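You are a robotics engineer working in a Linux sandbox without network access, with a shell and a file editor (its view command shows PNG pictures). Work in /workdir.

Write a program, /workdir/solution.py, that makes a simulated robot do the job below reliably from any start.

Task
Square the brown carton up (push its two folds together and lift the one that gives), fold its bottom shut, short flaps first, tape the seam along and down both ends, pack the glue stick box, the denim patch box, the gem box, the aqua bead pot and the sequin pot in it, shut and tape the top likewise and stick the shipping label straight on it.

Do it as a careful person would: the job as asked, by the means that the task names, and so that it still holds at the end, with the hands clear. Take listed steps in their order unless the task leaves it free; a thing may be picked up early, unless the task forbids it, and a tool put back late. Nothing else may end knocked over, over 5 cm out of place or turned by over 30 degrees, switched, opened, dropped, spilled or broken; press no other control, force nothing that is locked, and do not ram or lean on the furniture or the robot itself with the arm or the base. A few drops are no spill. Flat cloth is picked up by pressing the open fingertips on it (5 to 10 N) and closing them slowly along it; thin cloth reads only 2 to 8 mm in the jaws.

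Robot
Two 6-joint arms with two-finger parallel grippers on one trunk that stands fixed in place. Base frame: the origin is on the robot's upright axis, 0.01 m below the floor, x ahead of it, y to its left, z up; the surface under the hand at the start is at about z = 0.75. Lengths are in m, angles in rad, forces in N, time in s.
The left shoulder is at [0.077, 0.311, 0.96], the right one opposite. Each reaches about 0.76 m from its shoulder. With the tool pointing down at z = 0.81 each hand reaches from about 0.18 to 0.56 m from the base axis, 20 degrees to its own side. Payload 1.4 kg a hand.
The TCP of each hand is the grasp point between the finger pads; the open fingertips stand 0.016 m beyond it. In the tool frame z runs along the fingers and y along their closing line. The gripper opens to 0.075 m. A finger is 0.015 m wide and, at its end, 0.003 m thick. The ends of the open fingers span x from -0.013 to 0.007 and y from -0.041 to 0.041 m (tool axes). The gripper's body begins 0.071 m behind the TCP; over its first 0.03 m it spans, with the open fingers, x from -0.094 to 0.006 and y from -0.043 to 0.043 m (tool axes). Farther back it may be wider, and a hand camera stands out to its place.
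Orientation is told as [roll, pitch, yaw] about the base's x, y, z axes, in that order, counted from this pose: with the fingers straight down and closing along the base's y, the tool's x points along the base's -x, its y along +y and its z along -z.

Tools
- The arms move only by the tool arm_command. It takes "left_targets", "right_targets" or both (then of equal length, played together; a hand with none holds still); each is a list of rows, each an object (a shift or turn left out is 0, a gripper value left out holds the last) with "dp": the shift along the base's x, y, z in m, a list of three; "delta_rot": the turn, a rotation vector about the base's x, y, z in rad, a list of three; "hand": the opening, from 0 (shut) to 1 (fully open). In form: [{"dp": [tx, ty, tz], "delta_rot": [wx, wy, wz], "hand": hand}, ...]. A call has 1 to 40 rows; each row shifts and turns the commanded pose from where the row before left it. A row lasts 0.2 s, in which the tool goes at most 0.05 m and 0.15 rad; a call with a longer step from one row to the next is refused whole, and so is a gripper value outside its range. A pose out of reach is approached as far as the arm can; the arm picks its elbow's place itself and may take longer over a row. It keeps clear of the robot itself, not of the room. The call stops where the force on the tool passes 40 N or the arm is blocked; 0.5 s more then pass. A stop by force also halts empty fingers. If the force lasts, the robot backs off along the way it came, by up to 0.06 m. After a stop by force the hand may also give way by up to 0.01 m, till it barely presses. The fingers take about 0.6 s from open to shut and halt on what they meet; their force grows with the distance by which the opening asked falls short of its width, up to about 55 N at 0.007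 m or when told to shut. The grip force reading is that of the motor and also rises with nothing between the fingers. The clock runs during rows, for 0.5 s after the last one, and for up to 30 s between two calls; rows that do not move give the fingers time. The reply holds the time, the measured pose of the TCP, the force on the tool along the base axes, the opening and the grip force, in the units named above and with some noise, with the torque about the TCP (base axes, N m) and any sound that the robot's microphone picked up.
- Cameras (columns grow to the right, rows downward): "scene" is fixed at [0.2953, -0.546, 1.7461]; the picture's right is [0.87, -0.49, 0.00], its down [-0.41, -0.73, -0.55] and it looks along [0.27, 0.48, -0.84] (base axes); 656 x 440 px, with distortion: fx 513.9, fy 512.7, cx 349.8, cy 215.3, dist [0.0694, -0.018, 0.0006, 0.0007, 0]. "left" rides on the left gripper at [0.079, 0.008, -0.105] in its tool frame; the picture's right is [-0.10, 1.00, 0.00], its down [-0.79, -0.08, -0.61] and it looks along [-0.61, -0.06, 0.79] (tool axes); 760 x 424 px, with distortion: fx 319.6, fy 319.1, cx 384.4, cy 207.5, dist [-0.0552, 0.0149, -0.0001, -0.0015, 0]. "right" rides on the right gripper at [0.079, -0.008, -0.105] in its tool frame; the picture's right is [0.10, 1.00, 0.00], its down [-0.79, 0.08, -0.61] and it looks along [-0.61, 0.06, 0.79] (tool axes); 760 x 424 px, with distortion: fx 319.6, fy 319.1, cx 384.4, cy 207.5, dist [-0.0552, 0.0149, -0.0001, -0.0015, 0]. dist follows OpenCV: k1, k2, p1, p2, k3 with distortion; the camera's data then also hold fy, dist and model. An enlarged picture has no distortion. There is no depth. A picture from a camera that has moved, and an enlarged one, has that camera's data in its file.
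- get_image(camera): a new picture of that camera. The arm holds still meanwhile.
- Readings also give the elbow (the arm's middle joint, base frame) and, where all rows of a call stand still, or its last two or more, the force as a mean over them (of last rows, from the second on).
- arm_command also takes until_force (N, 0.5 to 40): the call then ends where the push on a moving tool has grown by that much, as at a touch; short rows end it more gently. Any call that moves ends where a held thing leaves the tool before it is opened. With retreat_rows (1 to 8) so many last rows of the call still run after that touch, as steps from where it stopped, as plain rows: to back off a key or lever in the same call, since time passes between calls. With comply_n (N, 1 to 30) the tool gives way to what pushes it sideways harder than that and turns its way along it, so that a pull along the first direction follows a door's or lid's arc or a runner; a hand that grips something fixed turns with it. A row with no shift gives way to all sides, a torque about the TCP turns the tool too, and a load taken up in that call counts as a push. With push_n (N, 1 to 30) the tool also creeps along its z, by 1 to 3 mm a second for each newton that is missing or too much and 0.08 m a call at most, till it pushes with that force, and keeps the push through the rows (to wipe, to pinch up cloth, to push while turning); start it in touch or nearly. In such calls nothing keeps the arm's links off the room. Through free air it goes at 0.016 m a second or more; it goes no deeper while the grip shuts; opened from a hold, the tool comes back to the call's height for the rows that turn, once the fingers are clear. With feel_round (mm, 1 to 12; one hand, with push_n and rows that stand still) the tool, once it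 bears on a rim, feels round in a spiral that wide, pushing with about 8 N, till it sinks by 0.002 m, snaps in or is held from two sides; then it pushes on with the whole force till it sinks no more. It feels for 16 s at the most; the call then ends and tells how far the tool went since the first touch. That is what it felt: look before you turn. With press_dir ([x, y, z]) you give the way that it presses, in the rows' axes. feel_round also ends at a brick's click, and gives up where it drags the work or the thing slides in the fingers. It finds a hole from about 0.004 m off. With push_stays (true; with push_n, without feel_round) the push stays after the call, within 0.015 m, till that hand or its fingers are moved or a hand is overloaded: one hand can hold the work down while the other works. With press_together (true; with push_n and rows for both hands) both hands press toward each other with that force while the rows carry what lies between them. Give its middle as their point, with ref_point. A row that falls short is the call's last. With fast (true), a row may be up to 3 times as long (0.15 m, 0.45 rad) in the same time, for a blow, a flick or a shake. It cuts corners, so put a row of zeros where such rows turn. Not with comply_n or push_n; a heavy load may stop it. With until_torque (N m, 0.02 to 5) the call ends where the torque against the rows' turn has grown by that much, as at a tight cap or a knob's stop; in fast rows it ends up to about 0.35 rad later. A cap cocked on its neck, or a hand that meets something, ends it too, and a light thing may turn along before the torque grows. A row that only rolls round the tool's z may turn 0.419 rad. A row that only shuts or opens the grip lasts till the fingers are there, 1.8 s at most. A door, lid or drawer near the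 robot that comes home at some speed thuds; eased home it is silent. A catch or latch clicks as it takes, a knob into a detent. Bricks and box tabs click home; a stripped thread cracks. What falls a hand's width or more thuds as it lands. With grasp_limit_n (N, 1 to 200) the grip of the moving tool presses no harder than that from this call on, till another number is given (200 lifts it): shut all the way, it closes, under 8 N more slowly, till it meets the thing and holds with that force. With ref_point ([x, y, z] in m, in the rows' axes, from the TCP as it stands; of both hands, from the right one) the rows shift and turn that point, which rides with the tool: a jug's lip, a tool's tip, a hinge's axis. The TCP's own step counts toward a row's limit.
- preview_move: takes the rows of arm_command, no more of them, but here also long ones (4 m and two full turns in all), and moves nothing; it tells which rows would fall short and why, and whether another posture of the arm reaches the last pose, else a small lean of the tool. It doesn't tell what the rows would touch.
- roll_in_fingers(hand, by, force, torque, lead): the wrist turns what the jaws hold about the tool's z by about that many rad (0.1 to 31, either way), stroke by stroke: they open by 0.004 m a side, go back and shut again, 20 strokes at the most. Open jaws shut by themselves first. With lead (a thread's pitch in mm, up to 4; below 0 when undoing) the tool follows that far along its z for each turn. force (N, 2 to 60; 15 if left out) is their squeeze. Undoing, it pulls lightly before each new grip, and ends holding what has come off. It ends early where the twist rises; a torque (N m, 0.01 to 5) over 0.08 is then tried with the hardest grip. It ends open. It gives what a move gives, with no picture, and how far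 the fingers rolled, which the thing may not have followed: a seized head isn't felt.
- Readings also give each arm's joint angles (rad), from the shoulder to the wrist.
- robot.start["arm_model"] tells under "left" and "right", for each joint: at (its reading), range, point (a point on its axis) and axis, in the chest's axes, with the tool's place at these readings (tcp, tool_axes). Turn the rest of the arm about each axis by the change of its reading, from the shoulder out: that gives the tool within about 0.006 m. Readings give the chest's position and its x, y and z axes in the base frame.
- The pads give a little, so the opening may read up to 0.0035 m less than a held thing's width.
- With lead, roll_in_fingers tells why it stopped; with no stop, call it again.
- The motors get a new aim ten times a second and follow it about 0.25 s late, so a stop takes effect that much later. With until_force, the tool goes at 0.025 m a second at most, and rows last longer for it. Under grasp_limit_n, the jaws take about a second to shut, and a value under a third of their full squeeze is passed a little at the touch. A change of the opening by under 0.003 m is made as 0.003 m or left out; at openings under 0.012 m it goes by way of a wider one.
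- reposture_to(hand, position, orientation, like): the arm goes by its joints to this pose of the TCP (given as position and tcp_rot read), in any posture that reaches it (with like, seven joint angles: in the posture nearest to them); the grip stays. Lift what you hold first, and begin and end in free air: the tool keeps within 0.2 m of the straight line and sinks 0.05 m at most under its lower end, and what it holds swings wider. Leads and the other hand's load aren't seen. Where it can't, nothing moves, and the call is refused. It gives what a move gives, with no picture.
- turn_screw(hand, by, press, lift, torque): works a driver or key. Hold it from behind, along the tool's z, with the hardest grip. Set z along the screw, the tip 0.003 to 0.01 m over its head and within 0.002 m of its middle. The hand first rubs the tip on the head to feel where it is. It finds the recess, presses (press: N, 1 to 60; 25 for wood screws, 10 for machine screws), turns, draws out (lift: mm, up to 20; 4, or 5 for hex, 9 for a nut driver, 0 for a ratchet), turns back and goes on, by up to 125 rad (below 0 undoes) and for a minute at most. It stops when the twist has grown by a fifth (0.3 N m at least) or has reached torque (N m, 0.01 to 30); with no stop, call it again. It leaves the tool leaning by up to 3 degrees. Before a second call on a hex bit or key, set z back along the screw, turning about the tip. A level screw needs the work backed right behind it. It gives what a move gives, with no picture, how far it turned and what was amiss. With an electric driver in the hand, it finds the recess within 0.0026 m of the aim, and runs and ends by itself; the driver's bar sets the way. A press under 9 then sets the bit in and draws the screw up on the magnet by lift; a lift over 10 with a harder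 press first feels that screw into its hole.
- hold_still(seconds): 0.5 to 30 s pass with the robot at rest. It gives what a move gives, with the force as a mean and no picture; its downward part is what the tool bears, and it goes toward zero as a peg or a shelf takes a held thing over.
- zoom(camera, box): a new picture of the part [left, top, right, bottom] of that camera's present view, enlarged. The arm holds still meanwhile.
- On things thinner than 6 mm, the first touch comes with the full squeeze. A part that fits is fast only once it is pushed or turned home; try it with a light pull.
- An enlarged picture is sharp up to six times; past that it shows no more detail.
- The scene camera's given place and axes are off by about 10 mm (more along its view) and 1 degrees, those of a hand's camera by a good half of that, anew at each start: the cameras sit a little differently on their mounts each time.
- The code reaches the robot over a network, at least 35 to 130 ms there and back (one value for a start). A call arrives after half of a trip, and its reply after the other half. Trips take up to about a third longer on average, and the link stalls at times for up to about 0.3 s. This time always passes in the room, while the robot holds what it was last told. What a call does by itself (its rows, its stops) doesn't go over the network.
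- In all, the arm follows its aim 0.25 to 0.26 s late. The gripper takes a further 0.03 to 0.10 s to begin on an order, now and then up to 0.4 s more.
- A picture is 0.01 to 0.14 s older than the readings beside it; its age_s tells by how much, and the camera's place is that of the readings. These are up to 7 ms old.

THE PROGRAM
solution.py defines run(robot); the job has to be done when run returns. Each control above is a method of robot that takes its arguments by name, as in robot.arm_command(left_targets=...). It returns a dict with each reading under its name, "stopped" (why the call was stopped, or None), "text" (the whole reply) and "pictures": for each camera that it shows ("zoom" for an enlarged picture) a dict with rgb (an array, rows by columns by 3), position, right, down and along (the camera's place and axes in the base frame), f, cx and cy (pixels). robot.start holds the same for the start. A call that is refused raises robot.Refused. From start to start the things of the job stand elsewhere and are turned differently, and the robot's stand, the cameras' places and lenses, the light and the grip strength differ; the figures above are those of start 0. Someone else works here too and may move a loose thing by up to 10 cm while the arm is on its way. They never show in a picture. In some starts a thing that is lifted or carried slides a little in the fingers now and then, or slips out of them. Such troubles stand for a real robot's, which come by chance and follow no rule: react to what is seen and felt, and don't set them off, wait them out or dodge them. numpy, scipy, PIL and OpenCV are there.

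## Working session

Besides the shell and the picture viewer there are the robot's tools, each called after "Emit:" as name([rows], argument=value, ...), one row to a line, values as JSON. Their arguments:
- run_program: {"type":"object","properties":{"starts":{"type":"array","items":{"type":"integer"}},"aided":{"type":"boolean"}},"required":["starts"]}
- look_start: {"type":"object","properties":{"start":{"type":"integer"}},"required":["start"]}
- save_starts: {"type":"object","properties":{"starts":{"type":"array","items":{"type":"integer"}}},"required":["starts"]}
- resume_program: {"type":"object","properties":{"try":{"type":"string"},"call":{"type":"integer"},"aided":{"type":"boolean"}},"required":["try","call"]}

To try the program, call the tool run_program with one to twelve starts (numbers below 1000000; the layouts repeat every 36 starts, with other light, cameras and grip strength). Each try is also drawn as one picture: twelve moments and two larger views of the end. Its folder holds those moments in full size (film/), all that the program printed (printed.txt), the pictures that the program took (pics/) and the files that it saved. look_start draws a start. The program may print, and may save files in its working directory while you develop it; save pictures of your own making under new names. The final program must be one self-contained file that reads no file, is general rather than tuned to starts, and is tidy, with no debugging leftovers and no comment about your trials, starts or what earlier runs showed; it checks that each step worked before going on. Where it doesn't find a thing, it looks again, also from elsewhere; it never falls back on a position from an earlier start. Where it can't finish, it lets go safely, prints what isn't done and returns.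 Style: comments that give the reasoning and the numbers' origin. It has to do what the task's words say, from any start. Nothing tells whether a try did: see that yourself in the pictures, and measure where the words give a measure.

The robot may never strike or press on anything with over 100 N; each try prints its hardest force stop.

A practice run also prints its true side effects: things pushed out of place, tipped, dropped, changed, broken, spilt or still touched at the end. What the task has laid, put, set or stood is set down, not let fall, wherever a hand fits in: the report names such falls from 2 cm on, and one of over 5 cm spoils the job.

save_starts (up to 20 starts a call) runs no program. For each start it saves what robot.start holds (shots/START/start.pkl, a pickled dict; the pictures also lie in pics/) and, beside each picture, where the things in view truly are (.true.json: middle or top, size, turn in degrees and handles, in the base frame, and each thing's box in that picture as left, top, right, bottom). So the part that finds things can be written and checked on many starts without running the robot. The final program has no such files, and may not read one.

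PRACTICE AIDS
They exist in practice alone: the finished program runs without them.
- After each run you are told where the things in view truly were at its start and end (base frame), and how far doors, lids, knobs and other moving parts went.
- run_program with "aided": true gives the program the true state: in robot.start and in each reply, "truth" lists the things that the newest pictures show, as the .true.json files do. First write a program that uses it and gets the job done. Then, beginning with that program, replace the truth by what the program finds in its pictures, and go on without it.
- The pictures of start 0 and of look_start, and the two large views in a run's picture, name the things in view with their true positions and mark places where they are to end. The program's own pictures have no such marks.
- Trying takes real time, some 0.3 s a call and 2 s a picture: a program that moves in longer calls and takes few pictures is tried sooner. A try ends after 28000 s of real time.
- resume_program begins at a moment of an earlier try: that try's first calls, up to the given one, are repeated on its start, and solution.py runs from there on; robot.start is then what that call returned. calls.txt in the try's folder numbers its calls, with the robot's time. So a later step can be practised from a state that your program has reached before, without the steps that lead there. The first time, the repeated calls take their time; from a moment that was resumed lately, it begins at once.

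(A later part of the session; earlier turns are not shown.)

```bash
cd /workdir && cat dev/k1_base.py dev/k2_arms.py
```

```text
import itertools

import cv2
import numpy as np
from scipy import ndimage, sparse
from scipy.optimize import least_squares
from scipy.sparse.csgraph import connected_components
from scipy.sparse.linalg import spsolve
from scipy.spatial.transform import Rotation

# ----------------------------------------------------------------------------
# Geometry helpers (they all take stacks of vectors and poses as well)
# ----------------------------------------------------------------------------
EX, EY, EZ = np.eye(3)
ZERO = np.zeros(3)
DEG = np.pi / 180
SIDES = LEFT, RIGHT = "left", "right"
OTHER = {LEFT: RIGHT, RIGHT: LEFT}
TOOL_DOWN = np.diag([-1.0, 1.0, -1.0])  # tool axes at roll = pitch = yaw = 0


class Failed(Exception):
    """A step did not work and could not be put right."""


def vec(*parts):
    return np.stack(np.broadcast_arrays(*parts), -1).astype(float)


def dot(a, b):
    return np.sum(np.multiply(a, b), -1)


def length(v):
    return np.sqrt(dot(v, v))


def unit(v):
    return np.asarray(v, float) / np.maximum(length(v), 1e-12)[..., None]


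def apply(matrix, v):
    return np.einsum("...ij,...j->...i", matrix, np.asarray(v, float))


def transposed(matrix):
    return np.swapaxes(matrix, -1, -2)


def skew(v):
    return np.cross(np.eye(3), np.asarray(v, float)[..., None, :])


def rot(axis, angle=1.0):
    w = np.asarray(axis, float) * np.asarray(angle, float)[..., None]
    a, K = length(w)[..., None, None], skew(w)
    return np.eye(3) + np.sinc(a / np.pi) * K + 0.5 * np.sinc(a / (2 * np.pi)) ** 2 * (K @ K)


def rotvec(matrix):
    return Rotation.from_matrix(matrix.reshape(-1, 3, 3)).as_rotvec().reshape(matrix.shape[:-1])


def wrap(angle, period=2 * np.pi):
    return (angle + period / 2) % period - period / 2


def grid(*axes):
    return [a.ravel() for a in np.meshgrid(*axes, indexing="ij")]


class Pose:
    """A rigid frame, or a stack of them: origin p and axes R (columns)."""

    def __init__(self, p=ZERO, R=np.eye(3)):
        p, R = np.asarray(p, float), np.asarray(R, float)
        self.shape = np.broadcast_shapes(p.shape[:-1], R.shape[:-2])
        self.p, self.R = np.broadcast_to(p, self.shape + (3,)), np.broadcast_to(R, self.shape + (3, 3))

    def __matmul__(self, other):
        if isinstance(other, Pose):
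            return Pose(self @ other.p, self.R @ other.R)
        return self.p + apply(self.R, other)

    def __getitem__(self, index):
        return Pose(self.p[index], self.R[index])

    def __len__(self):
        return self.shape[0]

    def inv(self):
        return Pose(-apply(transposed(self.R), self.p), transposed(self.R))

    def shifted(self, d):
        return Pose(self.p + d, self.R)

    def turned(self, w, about=None):
        about = self.p if about is None else np.asarray(about, float)
        return Pose(about + apply(rot(w), self.p - about), rot(w) @ self.R)

    def turn_to(self, other):
        return rotvec(other.R @ transposed(self.R))

    def toward(self, other, share):
        share = np.asarray(share, float)[..., None]
        return Pose(self.p + share * (other.p - self.p), rot(share * self.turn_to(other)) @ self.R)

    def gap(self, other):
        return vec(length(other.p - self.p), length(self.turn_to(other)))

    @property
    def yaw(self):
        return np.arctan2(self.R[..., 1, 0], self.R[..., 0, 0])


def stacked(poses):
    return Pose([pose.p for pose in poses], [pose.R for pose in poses])


def planar(x, y, z, yaw):
    return Pose(vec(x, y, z), rot(EZ, yaw))


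def nudge(change):
    """The pose that six numbers stand for: a shift and a rotation vector."""
    return Pose(change[..., :3], rot(change[..., 3:6]))


def axes(z, x):
    """Right-handed axes from their z and roughly their x. For a tool: the fingers and the camera's side."""
    z = unit(z)
    x = unit(x - z * dot(x, z)[..., None])
    return vec(x, np.cross(z, x), z)


def down(yaw=0.0, lean=0.0, roll=0.0):
    """Fingers down, their tips swung by `lean` away from the camera and by `roll` to the left."""
    return rot(EZ, yaw) @ rot(EX, roll) @ rot(-EY, lean) @ TOOL_DOWN


# ----------------------------------------------------------------------------
# Arm kinematics (lengths and ranges are those of robot.start["arm_model"])
# ----------------------------------------------------------------------------
ARM_ROOT = {LEFT: vec(0.06, 0.3, 0.96), RIGHT: vec(0.06, -0.3, 0.96)}
ROOT_SHIFT = dict.fromkeys(SIDES, ZERO)  # how far each base truly stands from there; calibrate() measures it
MIRROR = {LEFT: -1.0, RIGHT: 1.0}
SHOULDER_OUT, FOREARM_KINK = 0.02, 0.2402
LINKS = UPPER_ARM, FOREARM, WRIST_LINK = vec(0.264, 0.2522, 0.074)
WRIST_TO_TCP = vec(0.044, 0.0, 0.1663)  # tool axes, from where the last two joint axes cross
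JOINT_LOW = vec(-2.583, -1.536, 0.035, -1.536, 0.035, -2.059)
JOINT_HIGH = vec(3.019, 2.059, 3.054, 1.536, 3.107, 2.059)


def arm_posture(side, pose):
    """Joint angles for a TCP pose, and the margin to the nearest limit (rad)."""
    root, mirror = ARM_ROOT[side] + ROOT_SHIFT[side], MIRROR[side]
    wrist = pose @ -WRIST_TO_TCP - root
    out = unit(wrist * (1, 1, 0))
    fingers = pose.R[..., 2]
    pitch = np.arctan2(dot(fingers, out), fingers[..., 2]) % (2 * np.pi)
    sin, cos = np.sin(pitch)[..., None], np.cos(pitch)[..., None]
    normal = sin * EZ - cos * out
    swing = np.arcsin(np.clip(dot(fingers, np.cross(EZ, out)), -1, 1))
    roll = np.arctan2(-dot(pose.R[..., 1], normal), -dot(pose.R[..., 0], normal))
    span = wrist - WRIST_LINK * (sin * out + cos * EZ) - SHOULDER_OUT * out
    cos_bend = (dot(span, span) - UPPER_ARM**2 - FOREARM**2) / (2 * UPPER_ARM * FOREARM)
    bend = np.arccos(np.clip(cos_bend, -1, 1))
    upper = (np.arctan2(dot(span, out), span[..., 2])
             - np.arctan2(FOREARM * np.sin(bend), UPPER_ARM + FOREARM * np.cos(bend)))
    q = vec(mirror * np.arctan2(out[..., 1], out[..., 0]), upper, bend + FOREARM_KINK,
            pitch - upper - bend - FOREARM_KINK, np.pi / 2 - mirror * swing, -mirror * roll)
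    # A nearly straight elbow counts as a limit too: there the arm can neither yield nor go on.
    stretch = bend - 0.2 - 3 * np.maximum(cos_bend - 1, 0)
    return q, np.minimum(np.minimum(q - JOINT_LOW, JOINT_HIGH - q).min(-1), stretch)


def link_pitches(q):
    """How far upper arm, forearm and wrist link lean from the vertical."""
    return np.cumsum(q[..., 1:4], -1) - (0, FOREARM_KINK, 0)


def link_frames(side, q):
    """Frames at the starts of the three links (z along each), and the TCP's."""
    heading, pitches = rot(EZ, MIRROR[side] * q[..., 0]), link_pitches(q)
    frames, at = [], ARM_ROOT[side] + ROOT_SHIFT[side] + SHOULDER_OUT * heading[..., 0]
    for i, link in enumerate(LINKS):
        frames.append(Pose(at, heading @ rot(EY, pitches[..., i])))
        at = frames[-1] @ (link * EZ)
    R = frames[-1].R @ rot(EX, MIRROR[side] * (q[..., 4] - np.pi / 2)) @ rot(EZ, MIRROR[side] * q[..., 5])
    return frames + [Pose(at + apply(R, WRIST_TO_TCP), R)]


def tool_pose(side, q):
    return link_frames(side, np.asarray(q))[-1]


def jacobian(side, q):
    """TCP shift (rows 0-2) and turn (rows 3-5) per radian of each joint."""
    here, nudged = tool_pose(side, q), tool_pose(side, q + 1e-5 * np.eye(6))
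    return np.hstack([nudged.p - here.p, here.turn_to(nudged)]).T / 1e-5


def margin(side, pose):
    return arm_posture(side, pose)[1]


def weight_torque(side, q):
    """What the arm's own weight does to each joint: about 8 N of hand, and 4, 7 and 11 N more up the arm."""
    hand = tool_pose(side, q).R @ vec(-0.035, 0, -0.115)
    torque = jacobian(side, q).T @ np.r_[-8 * EZ, np.cross(hand, -8 * EZ)]
    torque[1:4] += np.cumsum((np.sin(link_pitches(q)) * (5.8, 2.75, 0.24))[::-1])[::-1]
    return torque


def read_pose(reply, side):
    turn = Rotation.from_euler("xyz", reply[side + "_tcp_rot"]).as_matrix()
    return Pose(reply[side + "_position"] + ROOT_SHIFT[side], turn @ TOOL_DOWN)


# ----------------------------------------------------------------------------
# Moving the arms
# ----------------------------------------------------------------------------
ROW_TIME, MAX_ROWS, FULL_OPENING = 0.2, 40, 0.075
ROW_LIMIT = vec(0.049, 0.147)
JOINT_STIFFNESS = vec(80, 80, 80, 10, 10, 10)  # N m per rad between command and reading
# Friction leaves each joint this far (rad) behind its command, and farther per N m that it bears.
JOINT_LAG = vec(0.008, 0.007, 0.006, 0.015, 0.013, 0.015)
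LAG_PER_TORQUE = vec(0.002, 0.0022, 0.0026, 0.008, 0.012, 0.012)
# The links give behind their motors, unseen by the readings but seen by the hand cameras.
JOINT_FLEX = vec(0.05, 0.045, 0.02, 0.6, 0.7, 0.85) * DEG  # per N m
JOINT_PLAY = vec(0.14, 0.1, 0.12, 0.03, 0.09, 0.04) * DEG


def give(motor_torque):
    return JOINT_FLEX * motor_torque + JOINT_PLAY * np.tanh(motor_torque / 0.05)


class Arms:
    """Absolute moves of the true hands on top of the robot's relative rows.

    `aim` is where a hand is wanted. What is `sent` differs from it, joint by joint, by the joint's
    zero offset, by the lag that friction causes in the direction that the joint is `going`, by the
    bend that makes the soft joint exert the wanted `push`, and by a `trim` from the readings.
    """

    def __init__(self, robot):
        self.robot, self.reply = robot, robot.start
        self.offset = {side: np.zeros(6) for side in SIDES}
        self.width = {side: self.opening(side) for side in SIDES}
        self.point = {side: TIP for side in SIDES}  # where the push acts, in tool axes
        self.burden = {side: (0.0, ZERO) for side in SIDES}  # weight held, and where it acts
        self.aim, self.sent, self.going, self.trim, self.push, self.wanted = {}, {}, {}, {}, {}, {}
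        for side in SIDES:
            self.resync(side)

    def resync(self, side):
        """After a stop the robot takes the read pose as its command."""
        self.sent[side] = read_pose(self.reply, side)
        self.aim[side] = self.pose(side)
        self.going[side], self.trim[side], self.push[side] = np.zeros((3, 6))
        self.wanted[side] = self.joints(side)

    def anchor(self, side):
        """After a row that fell short the robot's command is unknown; this sets it outright. For free air."""
        self.resync(side)
        try:
            self.reply = self.robot.reposture_to(hand=side, position=self.reply[side + "_position"],
                                                 orientation=self.reply[side + "_tcp_rot"],
                                                 like=self.reply[side + "_joint angles"])
        except self.robot.Refused:
            pass

    def joints(self, side, reading=None):
        """The true joint angles, for the newest or a given reading of the TCP."""
        read = arm_posture(side, read_pose(self.reply, side) if reading is None else reading)[0]
        torque = JOINT_STIFFNESS * (arm_posture(side, self.sent[side])[0] - read) - weight_torque(side, read)
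        return read + self.offset[side] - give(torque)

    def pose(self, side):
        return tool_pose(side, self.joints(side))

    def force(self, side):
        return np.array(self.reply.get(side + "_mean force", self.reply[side + "_ft_force"]))

    def opening(self, side):
        return self.reply[side + "_gripper_width"]

    def _lead(self, side, goal, push):
        q, room = arm_posture(side, goal)
        if room < -0.05 and room < margin(side, self.aim[side]) - 0.01:
            raise Failed(f"the {side} hand can't reach {np.round(goal.p, 3)}")
        weight, centre = self.burden[side]
        twist = np.cross(goal.R @ self.point[side], push[:3]) + np.cross(goal.R @ centre, weight * EZ)
        extra = jacobian(side, q).T @ (push + np.r_[weight * EZ, twist])
        torque = extra - weight_torque(side, q)
        q = q + extra / JOINT_STIFFNESS
        change = q - self.wanted[side]
        self.going[side] = np.clip(self.going[side] + change / 0.008, -1, 1)
        self.trim[side] = self.trim[side] * np.exp(-np.abs(change) / 0.2)
        self.aim[side], self.push[side], self.wanted[side] = goal, push, q
        lag = (JOINT_LAG + LAG_PER_TORQUE * np.abs(torque)) * self.going[side] + self.trim[side]
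        q = q - self.offset[side] + lag + give(torque + lag * JOINT_STIFFNESS)
        return tool_pose(side, np.clip(q, JOINT_LOW + (0.005, 0.005, 0.3, 0.005, 0.005, 0.005), JOINT_HIGH - 0.005))

    def play(self, paths, widths=None, push=None, **options):
        """Run lists of poses, one per row. Returns why the robot stopped, or None.

        `push` gives, per hand, the force (and torque) that it is to exert by the last row.
        """
        widths, push = widths or {}, push or {}
        paths = {**{side: [self.aim[side]] for side in {**widths, **push}}, **paths}
        count = max(map(len, paths.values()))
        self.width.update(widths)
        pushes = {}
        for side in paths:
            end = np.asarray(push.get(side, self.push[side]), float)
            pushes[side] = np.linspace(self.push[side], np.pad(end, (0, 6 - len(end))), count + 1)[1:]
        steps, last = [], dict(self.sent)
        for i in range(count):
            goal = {side: self._lead(side, path[min(i, len(path) - 1)], pushes[side][i])
                    for side, path in paths.items()}
            n = int(max((last[side].gap(goal[side]) / ROW_LIMIT).max() for side in paths)) + 1
            steps += [{side: last[side].toward(goal[side], (k + 1) / n) for side in paths} for k in range(n)]
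            last = goal
        for first in range(0, len(steps), MAX_ROWS):
            targets = {side + "_targets": [] for side in paths}
            for step in steps[first:first + MAX_ROWS]:
                for side, goal in step.items():
                    here = self.sent[side]
                    row = {"dp": (goal.p - here.p).tolist(), "delta_rot": here.turn_to(goal).tolist()}
                    if side in widths:
                        row["hand"] = float(np.clip(widths[side] / FULL_OPENING, 0, 1))
                    targets[side + "_targets"].append(row)
                    self.sent[side] = goal
            self.reply = self.robot.arm_command(**targets, **options)
            stopped = self.reply["stopped"] or ("out of reach" in self.reply["text"] and "out of reach")
            if stopped:
                for side in paths:
                    self.resync(side)
                return stopped
        return None

    def move(self, goals, widths=None, speed=0.18, **options):
        """Straight moves through one or more waypoints per hand, played together, easing out."""
        goals = {side: [g] if isinstance(g, Pose) and not g.shape else list(g) for side, g in goals.items()}
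        count = max(map(len, goals.values()))
        points = {side: stacked([self.aim[side]] + g + g[-1:] * (count - len(g))) for side, g in goals.items()}
        step = (speed * ROW_TIME, min(0.13, 6 * speed * ROW_TIME))
        rows = np.max([(p[:-1].gap(p[1:]) / step).max(-1) for p in points.values()], 0)
        marks = np.r_[0, np.cumsum(rows + 1e-6)]
        tail = min(0.7, 0.5 * marks[-1])
        cruise = marks[-1] - tail
        times = np.r_[np.linspace(0, cruise, int(cruise) + 2)[1:], cruise + 0.7 * tail, marks[-1]]
        share, leg = np.modf(np.minimum(np.interp(times, marks, np.arange(count + 1)), count - 1e-9))
        leg = leg.astype(int)
        return self.play({side: p[leg].toward(p[leg + 1], share) for side, p in points.items()}, widths, **options)

    def stay(self, widths=None, push=None, rows=5, **options):
        """Change openings or pushes without going anywhere."""
        sides = {**(widths or {}), **(push or {})}
        return self.play({side: [self.aim[side]] * rows for side in sides}, widths, push, **options)

    def settle(self, *sides, tolerance=0.002, tries=4):
        """Trim the commands until the hands are at their aims. For hands in free air."""
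        for _ in range(tries):
            off = [side for side in sides if length(self.pose(side).p - self.aim[side].p) > tolerance]
            if not off:
                return
            for side in off:
                error = arm_posture(side, self.aim[side])[0] - self.joints(side)
                # A joint that is led the right way and still short needs more lead.
                self.trim[side] = self.trim[side] + error * np.where(self.going[side] * error > 0, 0.8, 0.3)
                self.going[side] = np.clip(self.going[side] + error / 0.008, -1, 1)
            self.play({side: [self.aim[side]] * 2 for side in off})
```

```bash
cd /workdir && cat dev/k3_plan.py dev/k4_things.py dev/k45_calib.py
```

```text
# ----------------------------------------------------------------------------
# Keeping clear: the arms as balls, everything else as boxes
# ----------------------------------------------------------------------------
TIP = vec(0.001, 0, 0.016)  # middle of the shut fingertips, tool axes
# x, y, z and radius in mm, measured in pictures of one hand taken by the other.
FINGER_BALLS = np.array([[1, 1, 12, 4], [0, 2, 0, 6], [-11, 1, -2, 5], [-1, 3, -16, 7], [-24, 2, -16, 6],
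                         [-4, 7, -33, 11], [-22, 5, -32, 9], [-41, 4, -34, 9], [-62, 6, -46, 9],
                         [-8, 12, -56, 16], [-44, 12, -56, 16], [-80, 12, -57, 16]]) / 1000
HAND_BALLS = np.array([[-18, 26, -76, 18], [-18, -26, -76, 18], [-70, 26, -76, 18], [-70, -26, -76, 18],
                       [-44, 0, -100, 32], [-44, 0, -132, 32], [-44, 0, -166, 36],
                       [83, 0, -123, 29], [45, 0, -120, 12], [12, 0, -115, 12]]) / 1000
LINK_BALLS = [np.array([[0, 0, 140, 50], [0, 0, 205, 50], [0, 0, 264, 62]]) / 1000,
              np.array([[-45, 0, 60, 42], [-32, 0, 115, 40], [-19, 0, 170, 40], [-9, 0, 212, 42]]) / 1000,
              np.array([[0, 0, 0, 48], [-35, 0, 38, 32], [-62, 0, 74, 44]]) / 1000]
AT_TIP = 6  # so many of the first balls make up the fingertips


class Boxes:
    """Oriented boxes: a stack of poses with their half sizes."""

    def __init__(self, pose=Pose(np.zeros((0, 3))), half=np.zeros((0, 3))):
        self.pose = Pose(np.reshape(pose.p, (-1, 3)), np.reshape(pose.R, (-1, 3, 3)))
        self.half = np.reshape(half, (-1, 3))

    @classmethod
    def spanning(cls, *ranges):
        """From (x0, x1, y0, y1, z0, z1) for each box."""
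        ranges = np.reshape(ranges, (-1, 3, 2))
        return cls(Pose(ranges.mean(-1)), np.ptp(ranges, axis=-1) / 2)

    def __add__(self, other):
        pose = Pose(np.vstack([self.pose.p, other.pose.p]), np.vstack([self.pose.R, other.pose.R]))
        return Boxes(pose, np.vstack([self.half, other.half]))

    def __getitem__(self, index):
        return Boxes(self.pose[index], self.half[index])

    def at(self, pose):
        return Boxes(pose @ self.pose, self.half)

    def distance(self, points):
        flat = np.reshape(points, (-1, 3)).T
        nearest = np.full(flat.shape[1], 1.0)
        for centre, turn, half in zip(self.pose.p, self.pose.R, self.half):
            out = np.abs(turn.T @ flat - (centre @ turn)[:, None]) - half[:, None]
            nearest = np.minimum(nearest, np.sqrt((np.maximum(out, 0) ** 2).sum(0)) + np.minimum(out.max(0), 0))
        return nearest.reshape(np.shape(points)[:-1])

    def corners(self):
        return self.pose[:, None] @ (self.half[:, None] * vec(*grid(*[(-1, 1)] * 3)))

    def balls(self, size=0.02):
        """Balls that fill the boxes, for things that a hand carries."""
        found = []
        for pose, half in zip(self.pose, self.half):
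            radius = np.clip(half.min(), 0.005, size)
            inner = np.maximum(half - radius, 0)
            points = vec(*grid(*[np.linspace(-h, h, int(np.ceil(h / size - 0.2)) + 1) for h in inner]))
            found.append(np.c_[pose @ (points - points.mean(0)), np.full(len(points), radius)])
        return np.vstack(found)


HOPELESS = 40.0  # score of a stroke that is out of reach or would collide
NO_BALLS = np.zeros((0, 4))
# The stand and the two arms' bases, as preview_move outlines them.
ROBOT_BODY = Boxes.spanning((-0.2, 0.16, -0.42, 0.42, 0.3, 0.85),
                            (0.01, 0.11, 0.25, 0.35, 0.85, 1.0), (0.01, 0.11, -0.35, -0.25, 0.85, 1.0))


def arm_balls(side, q, opening, load=NO_BALLS):
    """Centres (..., n, 3) and radii of the balls of an arm: fingertips first, then hand, links and load."""
    frames = link_frames(side, q[..., None, :])
    fingers = np.repeat(FINGER_BALLS + (0, opening / 2, 0, 0), 2, 0)
    fingers[1::2, 1] *= -1
    parts = list(zip([frames[3]] + frames[2::-1] + [frames[3]],
                     [np.vstack([fingers, HAND_BALLS])] + LINK_BALLS[::-1] + [load]))
    return (np.concatenate([frame @ balls[:, :3] for frame, balls in parts], -2),
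            np.concatenate([balls[:, 3] for _, balls in parts]))


class Space:
    """What one arm has to keep clear of.

    `avoid` is never to be touched. `work` may be touched by the fingertips and the load, and come the
    closer to the hand the nearer it is to the tips. `arm` holds the balls of the other arm.
    """

    def __init__(self, side, avoid, work=Boxes(), arm=NO_BALLS, opening=0.0, load=NO_BALLS):
        self.side, self.avoid, self.work, self.arm = side, avoid, work, arm
        self.opening, self.load = opening, load

    def spare(self, q):
        """By how much (m) each posture is clearer than it needs to be."""
        centres, radii = arm_balls(self.side, q, self.opening, self.load)
        spare = ((self.avoid + ROBOT_BODY).distance(centres) - radii).min(-1) - 0.012
        own = slice(AT_TIP, len(radii) - len(self.load))
        from_tip = length(centres[..., own, :] - centres[..., :2, :].mean(-2, keepdims=True)) - self.opening / 2
        need = np.clip(0.15 * (from_tip - 0.06), -0.005, 0.012)
        spare = np.minimum(spare, (self.work.distance(centres[..., own, :]) - radii[own] - need).min(-1))
        if len(self.arm):
            squared = dot(centres, centres)[..., None] + dot(self.arm[:, :3], self.arm[:, :3]) - 2 * centres @ self.arm[:, :3].T
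            between = np.sqrt(np.abs(squared)) - radii[:, None] - self.arm[:, 3]
            spare = np.minimum(spare, between.min((-1, -2)) - 0.016)
        return spare

    def route(self, start, goal):
        """A clear way between two poses as a list of poses."""
        rng = np.random.default_rng(0)
        ends = np.clip(arm_posture(self.side, stacked([start, goal]))[0], JOINT_LOW, JOINT_HIGH)
        at_ends = np.minimum(self.spare(ends) - 0.002, 0.006)
        shares = np.linspace(0, 1, 9)[1:, None]
        vias = np.array([ends[0] * (1 - s) + ends[1] * s for s in (1 / 3, 2 / 3)])
        raised = stacked([start, goal])[None].shifted(vec(0, 0, [0.03, 0.06, 0.1, 0.15, 0.2])[:, None])
        tries = np.concatenate([vias[None], arm_posture(self.side, raised)[0]])
        for attempt in range(16):
            tries = np.clip(tries, np.minimum(JOINT_LOW + (0.1, 0.1, 0.5, 0.1, 0.1, 0.1), ends.min(0)),
                            np.maximum(JOINT_HIGH - 0.1, ends.max(0)))
            knots = np.concatenate([np.broadcast_to(ends[:1], (len(tries), 1, 6)), tries,
                                    np.broadcast_to(ends[1:], (len(tries), 1, 6))], 1)
            q = (knots[:, :-1, None] * (1 - shares) + knots[:, 1:, None] * shares).reshape(len(tries), -1, 6)
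            poses = tool_pose(self.side, q)
            need = np.minimum(np.minimum(at_ends[0] + 0.15 * length(poses.p - start.p),
                                         at_ends[1] + 0.15 * length(poses.p - goal.p)), 0.012)
            short = np.maximum(need - self.spare(q), 0)
            # The rows give poses, not joints, so the way must not need a second posture for any of them.
            short += 0.05 * (np.abs(arm_posture(self.side, poses)[0] - q).max(-1) > 0.01)
            score = 300 * (short.max(1) + short.mean(1)) + length(np.diff(knots, axis=1) * (2, 2, 1.5, 1, 1, 0.4)).sum(1)
            pick = score.argmin()
            if short[pick].max() < 0.002 and attempt != 1:
                break
            spread = rng.choice([0.05, 0.15, 0.4], (60, 1, 1))
            noise = rng.normal(size=(60, 2, 6)) * 0.7 + rng.normal(size=(60, 1, 6)) * 0.7
            tries = np.concatenate([tries[pick:pick + 1], tries[pick] + spread * noise])
        if short[pick].max() > 0.014:
            raise Failed(f"the {self.side} hand has no clear way to {np.round(goal.p, 3)}")
        return list(poses[pick][:-1]) + [goal]


def best_stroke(spaces, strokes, cost):
    """Index and score of the best among strokes, a (candidates, steps) stack of TCP poses, with a space per step.

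    To its `cost` is added: 0 if it is well within reach and clear, about 1 where it only just is, more beyond.
    """
    bound = np.broadcast_to(cost, len(strokes)).astype(float)
    room = np.full(len(strokes), np.inf)
    for step in range(len(spaces)):
        alive = np.flatnonzero((room > 0) & (bound < HOPELESS))
        room[alive] = np.minimum(room[alive], margin(spaces[0].side, strokes[alive, step]))
    bound += np.where(room > 0, (np.maximum(0.25 - room, 0) / 0.16) ** 3, HOPELESS)
    order, best = np.argsort(bound), (0, HOPELESS)
    steps = list(range(len(spaces)))
    for first in range(0, len(order), 150):
        batch = order[first:first + 150]
        if bound[batch[0]] >= best[1]:
            break
        score = bound[batch]
        for step in list(steps):
            space = spaces[step]
            spare = space.spare(arm_posture(space.side, strokes[batch, step])[0])
            score = np.maximum(score, bound[batch] + (np.maximum(0.008 - spare, 0) / 0.012) ** 3)
            keep = score < best[1]
            batch, score = batch[keep], score[keep]
            if keep.mean() < 0.5:  # the step that rules out most is tried first from now on
                steps.insert(0, steps.pop(steps.index(step)))
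            if not len(batch):
                break
        else:
            best = batch[score.argmin()], score.min()
    return best


def tilt(R):
    return np.arccos(np.clip(-R[..., 2, 2], -1, 1))


def overhang(R, toward, up=EZ):
    """By what angle the shut fingers lean out over their tip in a direction. One of their edges slopes by 42 degrees."""
    edges = apply(R[..., None, :, :], [[0, 0.13, -1], [0, -0.13, -1], [-0.9, 0.13, -1], [-0.9, -0.13, -1]])
    return np.arctan2(dot(edges, toward), dot(edges, up)).max(-1)


# The ways to hold the hand among which a step chooses.
ATTITUDES = down(*grid(np.arange(-165, 181, 15) * DEG, np.arange(-40, 101, 10) * DEG, np.arange(-70, 71, 10) * DEG))


# ----------------------------------------------------------------------------
# The things of the job (sizes in m, as measured in the pictures)
# ----------------------------------------------------------------------------
CARD = 0.0037  # thickness of the board
LONG, SHORT = 0.24, 0.17  # inner lengths of the walls
FLAP = 0.085
HINGE = vec(0.0505, 0.0468, 0.0505, 0.0468)  # from the walls' middle; the short flaps fold in under the long
FRONT_WALL, RIGHT_WALL, BACK_WALL, LEFT_WALL = range(4)
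BOTTOM, TOP = 0, 1


class Carton:
    """Four walls that shear as a parallelogram, with a flap at each end of each.

    The frame sits in the middle of the front wall's inner face, which is the wall that the flat carton
    lies on: x points to the top end, y to the left wall and z into the carton. `corner` is the angle
    between front and left wall. `flaps[end][wall]` is 0 in line with the wall and pi/2 when shut.
    """

    def __init__(self, pose, corner=2 * DEG, flaps=np.zeros((2, 4))):
        self.pose, self.corner, self.flaps = pose, corner, np.array(flaps, float)

    def changed(self, pose=None, corner=None, flaps=()):
        other = Carton(self.pose if pose is None else pose, self.corner if corner is None else corner, self.flaps)
        for which, angle in dict(flaps).items():
            other.flaps[which] = angle
        return other

    def squared(self):
        square = self.changed(corner=np.pi / 2)
        return square.changed(self.pose.shifted(self.middle.p - square.middle.p))

    def walls(self):
        """Frames like the carton's own, in the middle of each wall's inner face."""
        side = SHORT * vec(0, -np.cos(self.corner), np.sin(self.corner))
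        middles = [ZERO, (side - LONG * EY) / 2, side, (side + LONG * EY) / 2]
        return self.pose @ Pose(middles, rot(-EX, vec(0, self.corner, np.pi, np.pi + self.corner)))

    def flap_frames(self):
        """Frames [end][wall] in the middle of each crease: x along the flap, z out of its inner face."""
        end = vec(-1, 1)[:, None]
        turn = rot(EZ, vec(np.pi, 0)[:, None]) @ rot(-EY, self.flaps)
        return self.walls() @ Pose(vec(end * HINGE, 0, -CARD / 2), turn)

    def boxes(self):
        """The four walls, the four bottom flaps and the four top flaps."""
        widths = vec(LONG, SHORT, LONG, SHORT) / 2
        walls = Boxes(self.walls() @ Pose(-CARD / 2 * EZ), vec(HINGE, widths, CARD / 2))
        flaps = Boxes(self.flap_frames() @ Pose(FLAP / 2 * EX), np.tile(vec(FLAP / 2, widths - 0.003, CARD / 2), (2, 1)))
        return walls + flaps

    @property
    def middle(self):
        """The carton's axes, at its centre."""
        return Pose(self.walls().p.mean(0), self.pose.R)


# The tape gun's frame lies on the table under the roll's hub, x along the handle toward the roller.
GUN_SHAPE = Boxes.spanning((-0.189, -0.05, -0.04, -0.014, 0.008, 0.05), (-0.054, 0.054, -0.04, 0.04, 0, 0.058),
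                           (-0.04, 0.04, -0.054, 0.054, 0, 0.058), (0.04, 0.119, -0.07, -0.01, 0, 0.058))
FEEDER_SHAPE = Boxes.spanning((-0.06, 0.06, -0.059, 0.059, 0, 0.076), (-0.085, -0.06, -0.04, 0.04, 0.072, 0.076))
BOARD_SHAPE = Boxes.spanning((-0.15, 0.15, -0.095, 0.095, 0, 0.008))
GUN, FEEDER, BOARD = "tape gun", "label feeder", "board"
ITEM_SIZES = {"glue stick box": (0.11, 0.042, 0.024), "denim patch box": (0.1, 0.052, 0.022),
              "gem box": (0.07, 0.046, 0.026), "aqua bead pot": (0.048, 0.048, 0.038), "sequin pot": (0.048, 0.048, 0.038)}
SHAPES = {GUN: GUN_SHAPE, FEEDER: FEEDER_SHAPE, BOARD: BOARD_SHAPE,
          **{name: Boxes.spanning((-x / 2, x / 2, -y / 2, y / 2, 0, z)) for name, (x, y, z) in ITEM_SIZES.items()}}


# ----------------------------------------------------------------------------
# The hand cameras, and what they tell about the arms
# ----------------------------------------------------------------------------
def camera_pose(picture, side):
    return Pose(picture["position"] + ROOT_SHIFT[side], axes(np.array(picture["along"]), np.array(picture["right"])))


class View:
    """An undistorted picture, with the true joint angles and camera pose at which it was taken."""

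    def __init__(self, picture, side, q, mount):
        self.focal, self.centre = vec(picture["f"], picture.get("fy", picture["f"])), vec(picture["cx"], picture["cy"])
        matrix = np.vstack([np.c_[np.diag(self.focal), self.centre], EZ])
        self.rgb = cv2.undistort(np.asarray(picture["rgb"], np.uint8), matrix, np.array(picture.get("dist", [0] * 5), float))
        self.side, self.q, self.pose = side, q, tool_pose(side, q) @ mount

    def project(self, points):
        local = (points - self.pose.p) @ self.pose.R
        return self.centre + self.focal * local[..., :2] / np.maximum(local[..., 2:], 0.005)

    def rays(self, pixels):
        return vec(*np.moveaxis((pixels - self.centre) / self.focal, -1, 0), 1) @ self.pose.R.T


def match_features(views):
    """Features that three or more views share: the view, the feature's number and the pixel of each sighting."""
    sift, pixels, looks = cv2.SIFT_create(1500, contrastThreshold=0.02), [], []
    for view in views:
        # What is dark in nearly all pictures of a camera is its own hand.
        hand = np.mean([other.rgb.max(2) < 95 for other in views if other.side == view.side], 0) > 0.7
        found, look = sift.detectAndCompute(view.rgb, np.uint8(~ndimage.maximum_filter(hand, 21)))
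        pixels.append(np.reshape([point.pt for point in found], (-1, 2)))
        looks.append(np.sqrt(look / look.sum(1, keepdims=True)) if found else None)
    first, links = np.r_[0, np.cumsum([len(p) for p in pixels])], [np.zeros((0, 2), int)]
    for i, j in itertools.combinations(np.flatnonzero(np.diff(first) > 20), 2):
        unlike = 1 - looks[i] @ looks[j].T
        two, b = np.partition(unlike, 1, axis=1)[:, :2], unlike.argmin(1)
        normal = unit(np.cross(views[i].rays(pixels[i]), views[j].rays(pixels[j][b])))
        a = np.flatnonzero((two[:, 0] < 0.64 * two[:, 1]) & (unlike.argmin(0)[b] == np.arange(len(b)))
                           & (np.abs(normal @ (views[i].pose.p - views[j].pose.p)) < 0.06))
        if len(a) >= 14:
            pair = [(pixels[k][chosen] - views[k].centre) / views[k].focal for k, chosen in ((i, a), (j, b[a]))]
            agree = cv2.findEssentialMat(*pair, np.eye(3), cv2.RANSAC, 0.999, 1 / views[i].focal[0])[1]
            if agree is not None and agree.sum() >= 12:
                links.append(np.c_[first[i] + a, first[j] + b[a]][agree.ravel() > 0])
    links = np.vstack(links)
    feature = connected_components(sparse.coo_matrix((np.ones(len(links)), links.T), (first[-1],) * 2), directed=False)[1]
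    view, count = np.repeat(np.arange(len(views)), np.diff(first)), np.bincount(feature)
    keep = ((count >= 3) & (count == np.bincount(np.unique(np.c_[feature, view], axis=0)[:, 0])))[feature]
    return view[keep], np.unique(feature[keep], return_inverse=True)[1], np.vstack(pixels)[keep]


# Expected errors of an arm (joint zeros, camera mount, place of the base), and of a single pose once those are known.
ARM_ERROR = np.r_[vec(0.4, 0.35, 0.3, 3, 2, 3) * DEG, np.repeat((0.004, 0.5 * DEG), 3), 0.012, 0.012, 0.005]
POSE_ERROR = np.repeat((0.0006, 0.12 * DEG), 3)


def adjust_bundle(views, mounts):
    """The errors of both arms that make all views agree (Gauss-Newton with robust weights), and the features' places."""
    view, feature, pixels = match_features(views)
    arm = np.array([SIDES.index(v.side) for v in views])
    if min(len(set(view[arm[view] == k])) for k in (0, 1)) < 6:
        raise Failed("the hand cameras see too little to measure the arms by")
    focal, centre = [np.array([getattr(v, name) for v in views])[view] for name in ("focal", "centre")]
    slopes, cameras = (pixels - centre) / focal, stacked([v.pose for v in views])[view]
    rays = unit(apply(cameras.R, vec(*slopes.T, 1)))
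    across = np.eye(3) - 0.995 * rays[:, :, None] * rays[:, None]
    sums = [np.zeros((feature.max() + 1, 3, k)) for k in (3, 1)]
    np.add.at(sums[0], feature, across)
    np.add.at(sums[1], feature, across @ (cameras.p + 0.5 * rays)[..., None])
    prior = np.r_[ARM_ERROR, ARM_ERROR, np.tile(POSE_ERROR, len(views))] ** -2.0
    state = np.r_[np.zeros(len(prior)), np.linalg.solve(*sums).ravel()]
    errors, own, points = state[:30].reshape(2, 15), state[30:len(prior)].reshape(-1, 6), state[len(prior):].reshape(-1, 3)
    columns = np.c_[15 * arm[view, None] + np.arange(15), 30 + 6 * view[:, None] + np.arange(6),
                    len(prior) + 3 * feature[:, None] + np.arange(3)]
    for tolerance in np.r_[np.geomspace(25, 0.7, 12), 0.7, 0.7]:  # pixels
        joints = [v.q + errors[k, :6] for v, k in zip(views, arm)]
        tools = stacked([tool_pose(v.side, q) for v, q in zip(views, joints)])
        cameras = tools @ stacked([mounts[v.side] for v in views]) @ nudge(errors[arm, 6:12]) @ nudge(own)
        shift, turn = np.split(np.array([jacobian(v.side, q) for v, q in zip(views, joints)]), 2, 1)
        back = transposed(cameras.R)
        per_joint = np.concatenate([back @ (shift - skew(cameras.p - tools.p) @ turn), back @ turn], 1)
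        local = cameras.shifted(errors[arm, 12:]).inv()[view] @ points[feature]
        depth = np.maximum(local[:, 2:], 0.05)
        miss = (local[:, :2] / depth - slopes) * focal
        weight = (local[:, 2] > 0.05) / np.hypot(1, length(miss) / tolerance)
        per_local = (weight[:, None] * focal / depth)[..., None] * (np.eye(3)[:2] - (local[:, :2] / depth)[..., None] * EZ)
        per_camera = np.concatenate([-per_local, per_local @ skew(local)], 2)
        per_point = per_local @ back[view]
        slope = np.concatenate([per_camera @ per_joint[view], per_camera, -per_point, per_camera, per_point], 2)
        J = sparse.csr_matrix((slope.ravel(), np.repeat(columns, 2, 0).ravel(), 24 * np.arange(miss.size + 1)), (miss.size, len(state)))
        state -= spsolve((J.T @ J + sparse.diags(np.r_[prior, np.full(points.size, 30.0)])).tocsc(),
                         J.T @ (miss * weight[:, None]).ravel() + np.r_[prior, np.zeros(points.size)] * state)
    sure = np.bincount(feature, length(miss) < 1.5) >= 4
    return errors, points[sure]
```

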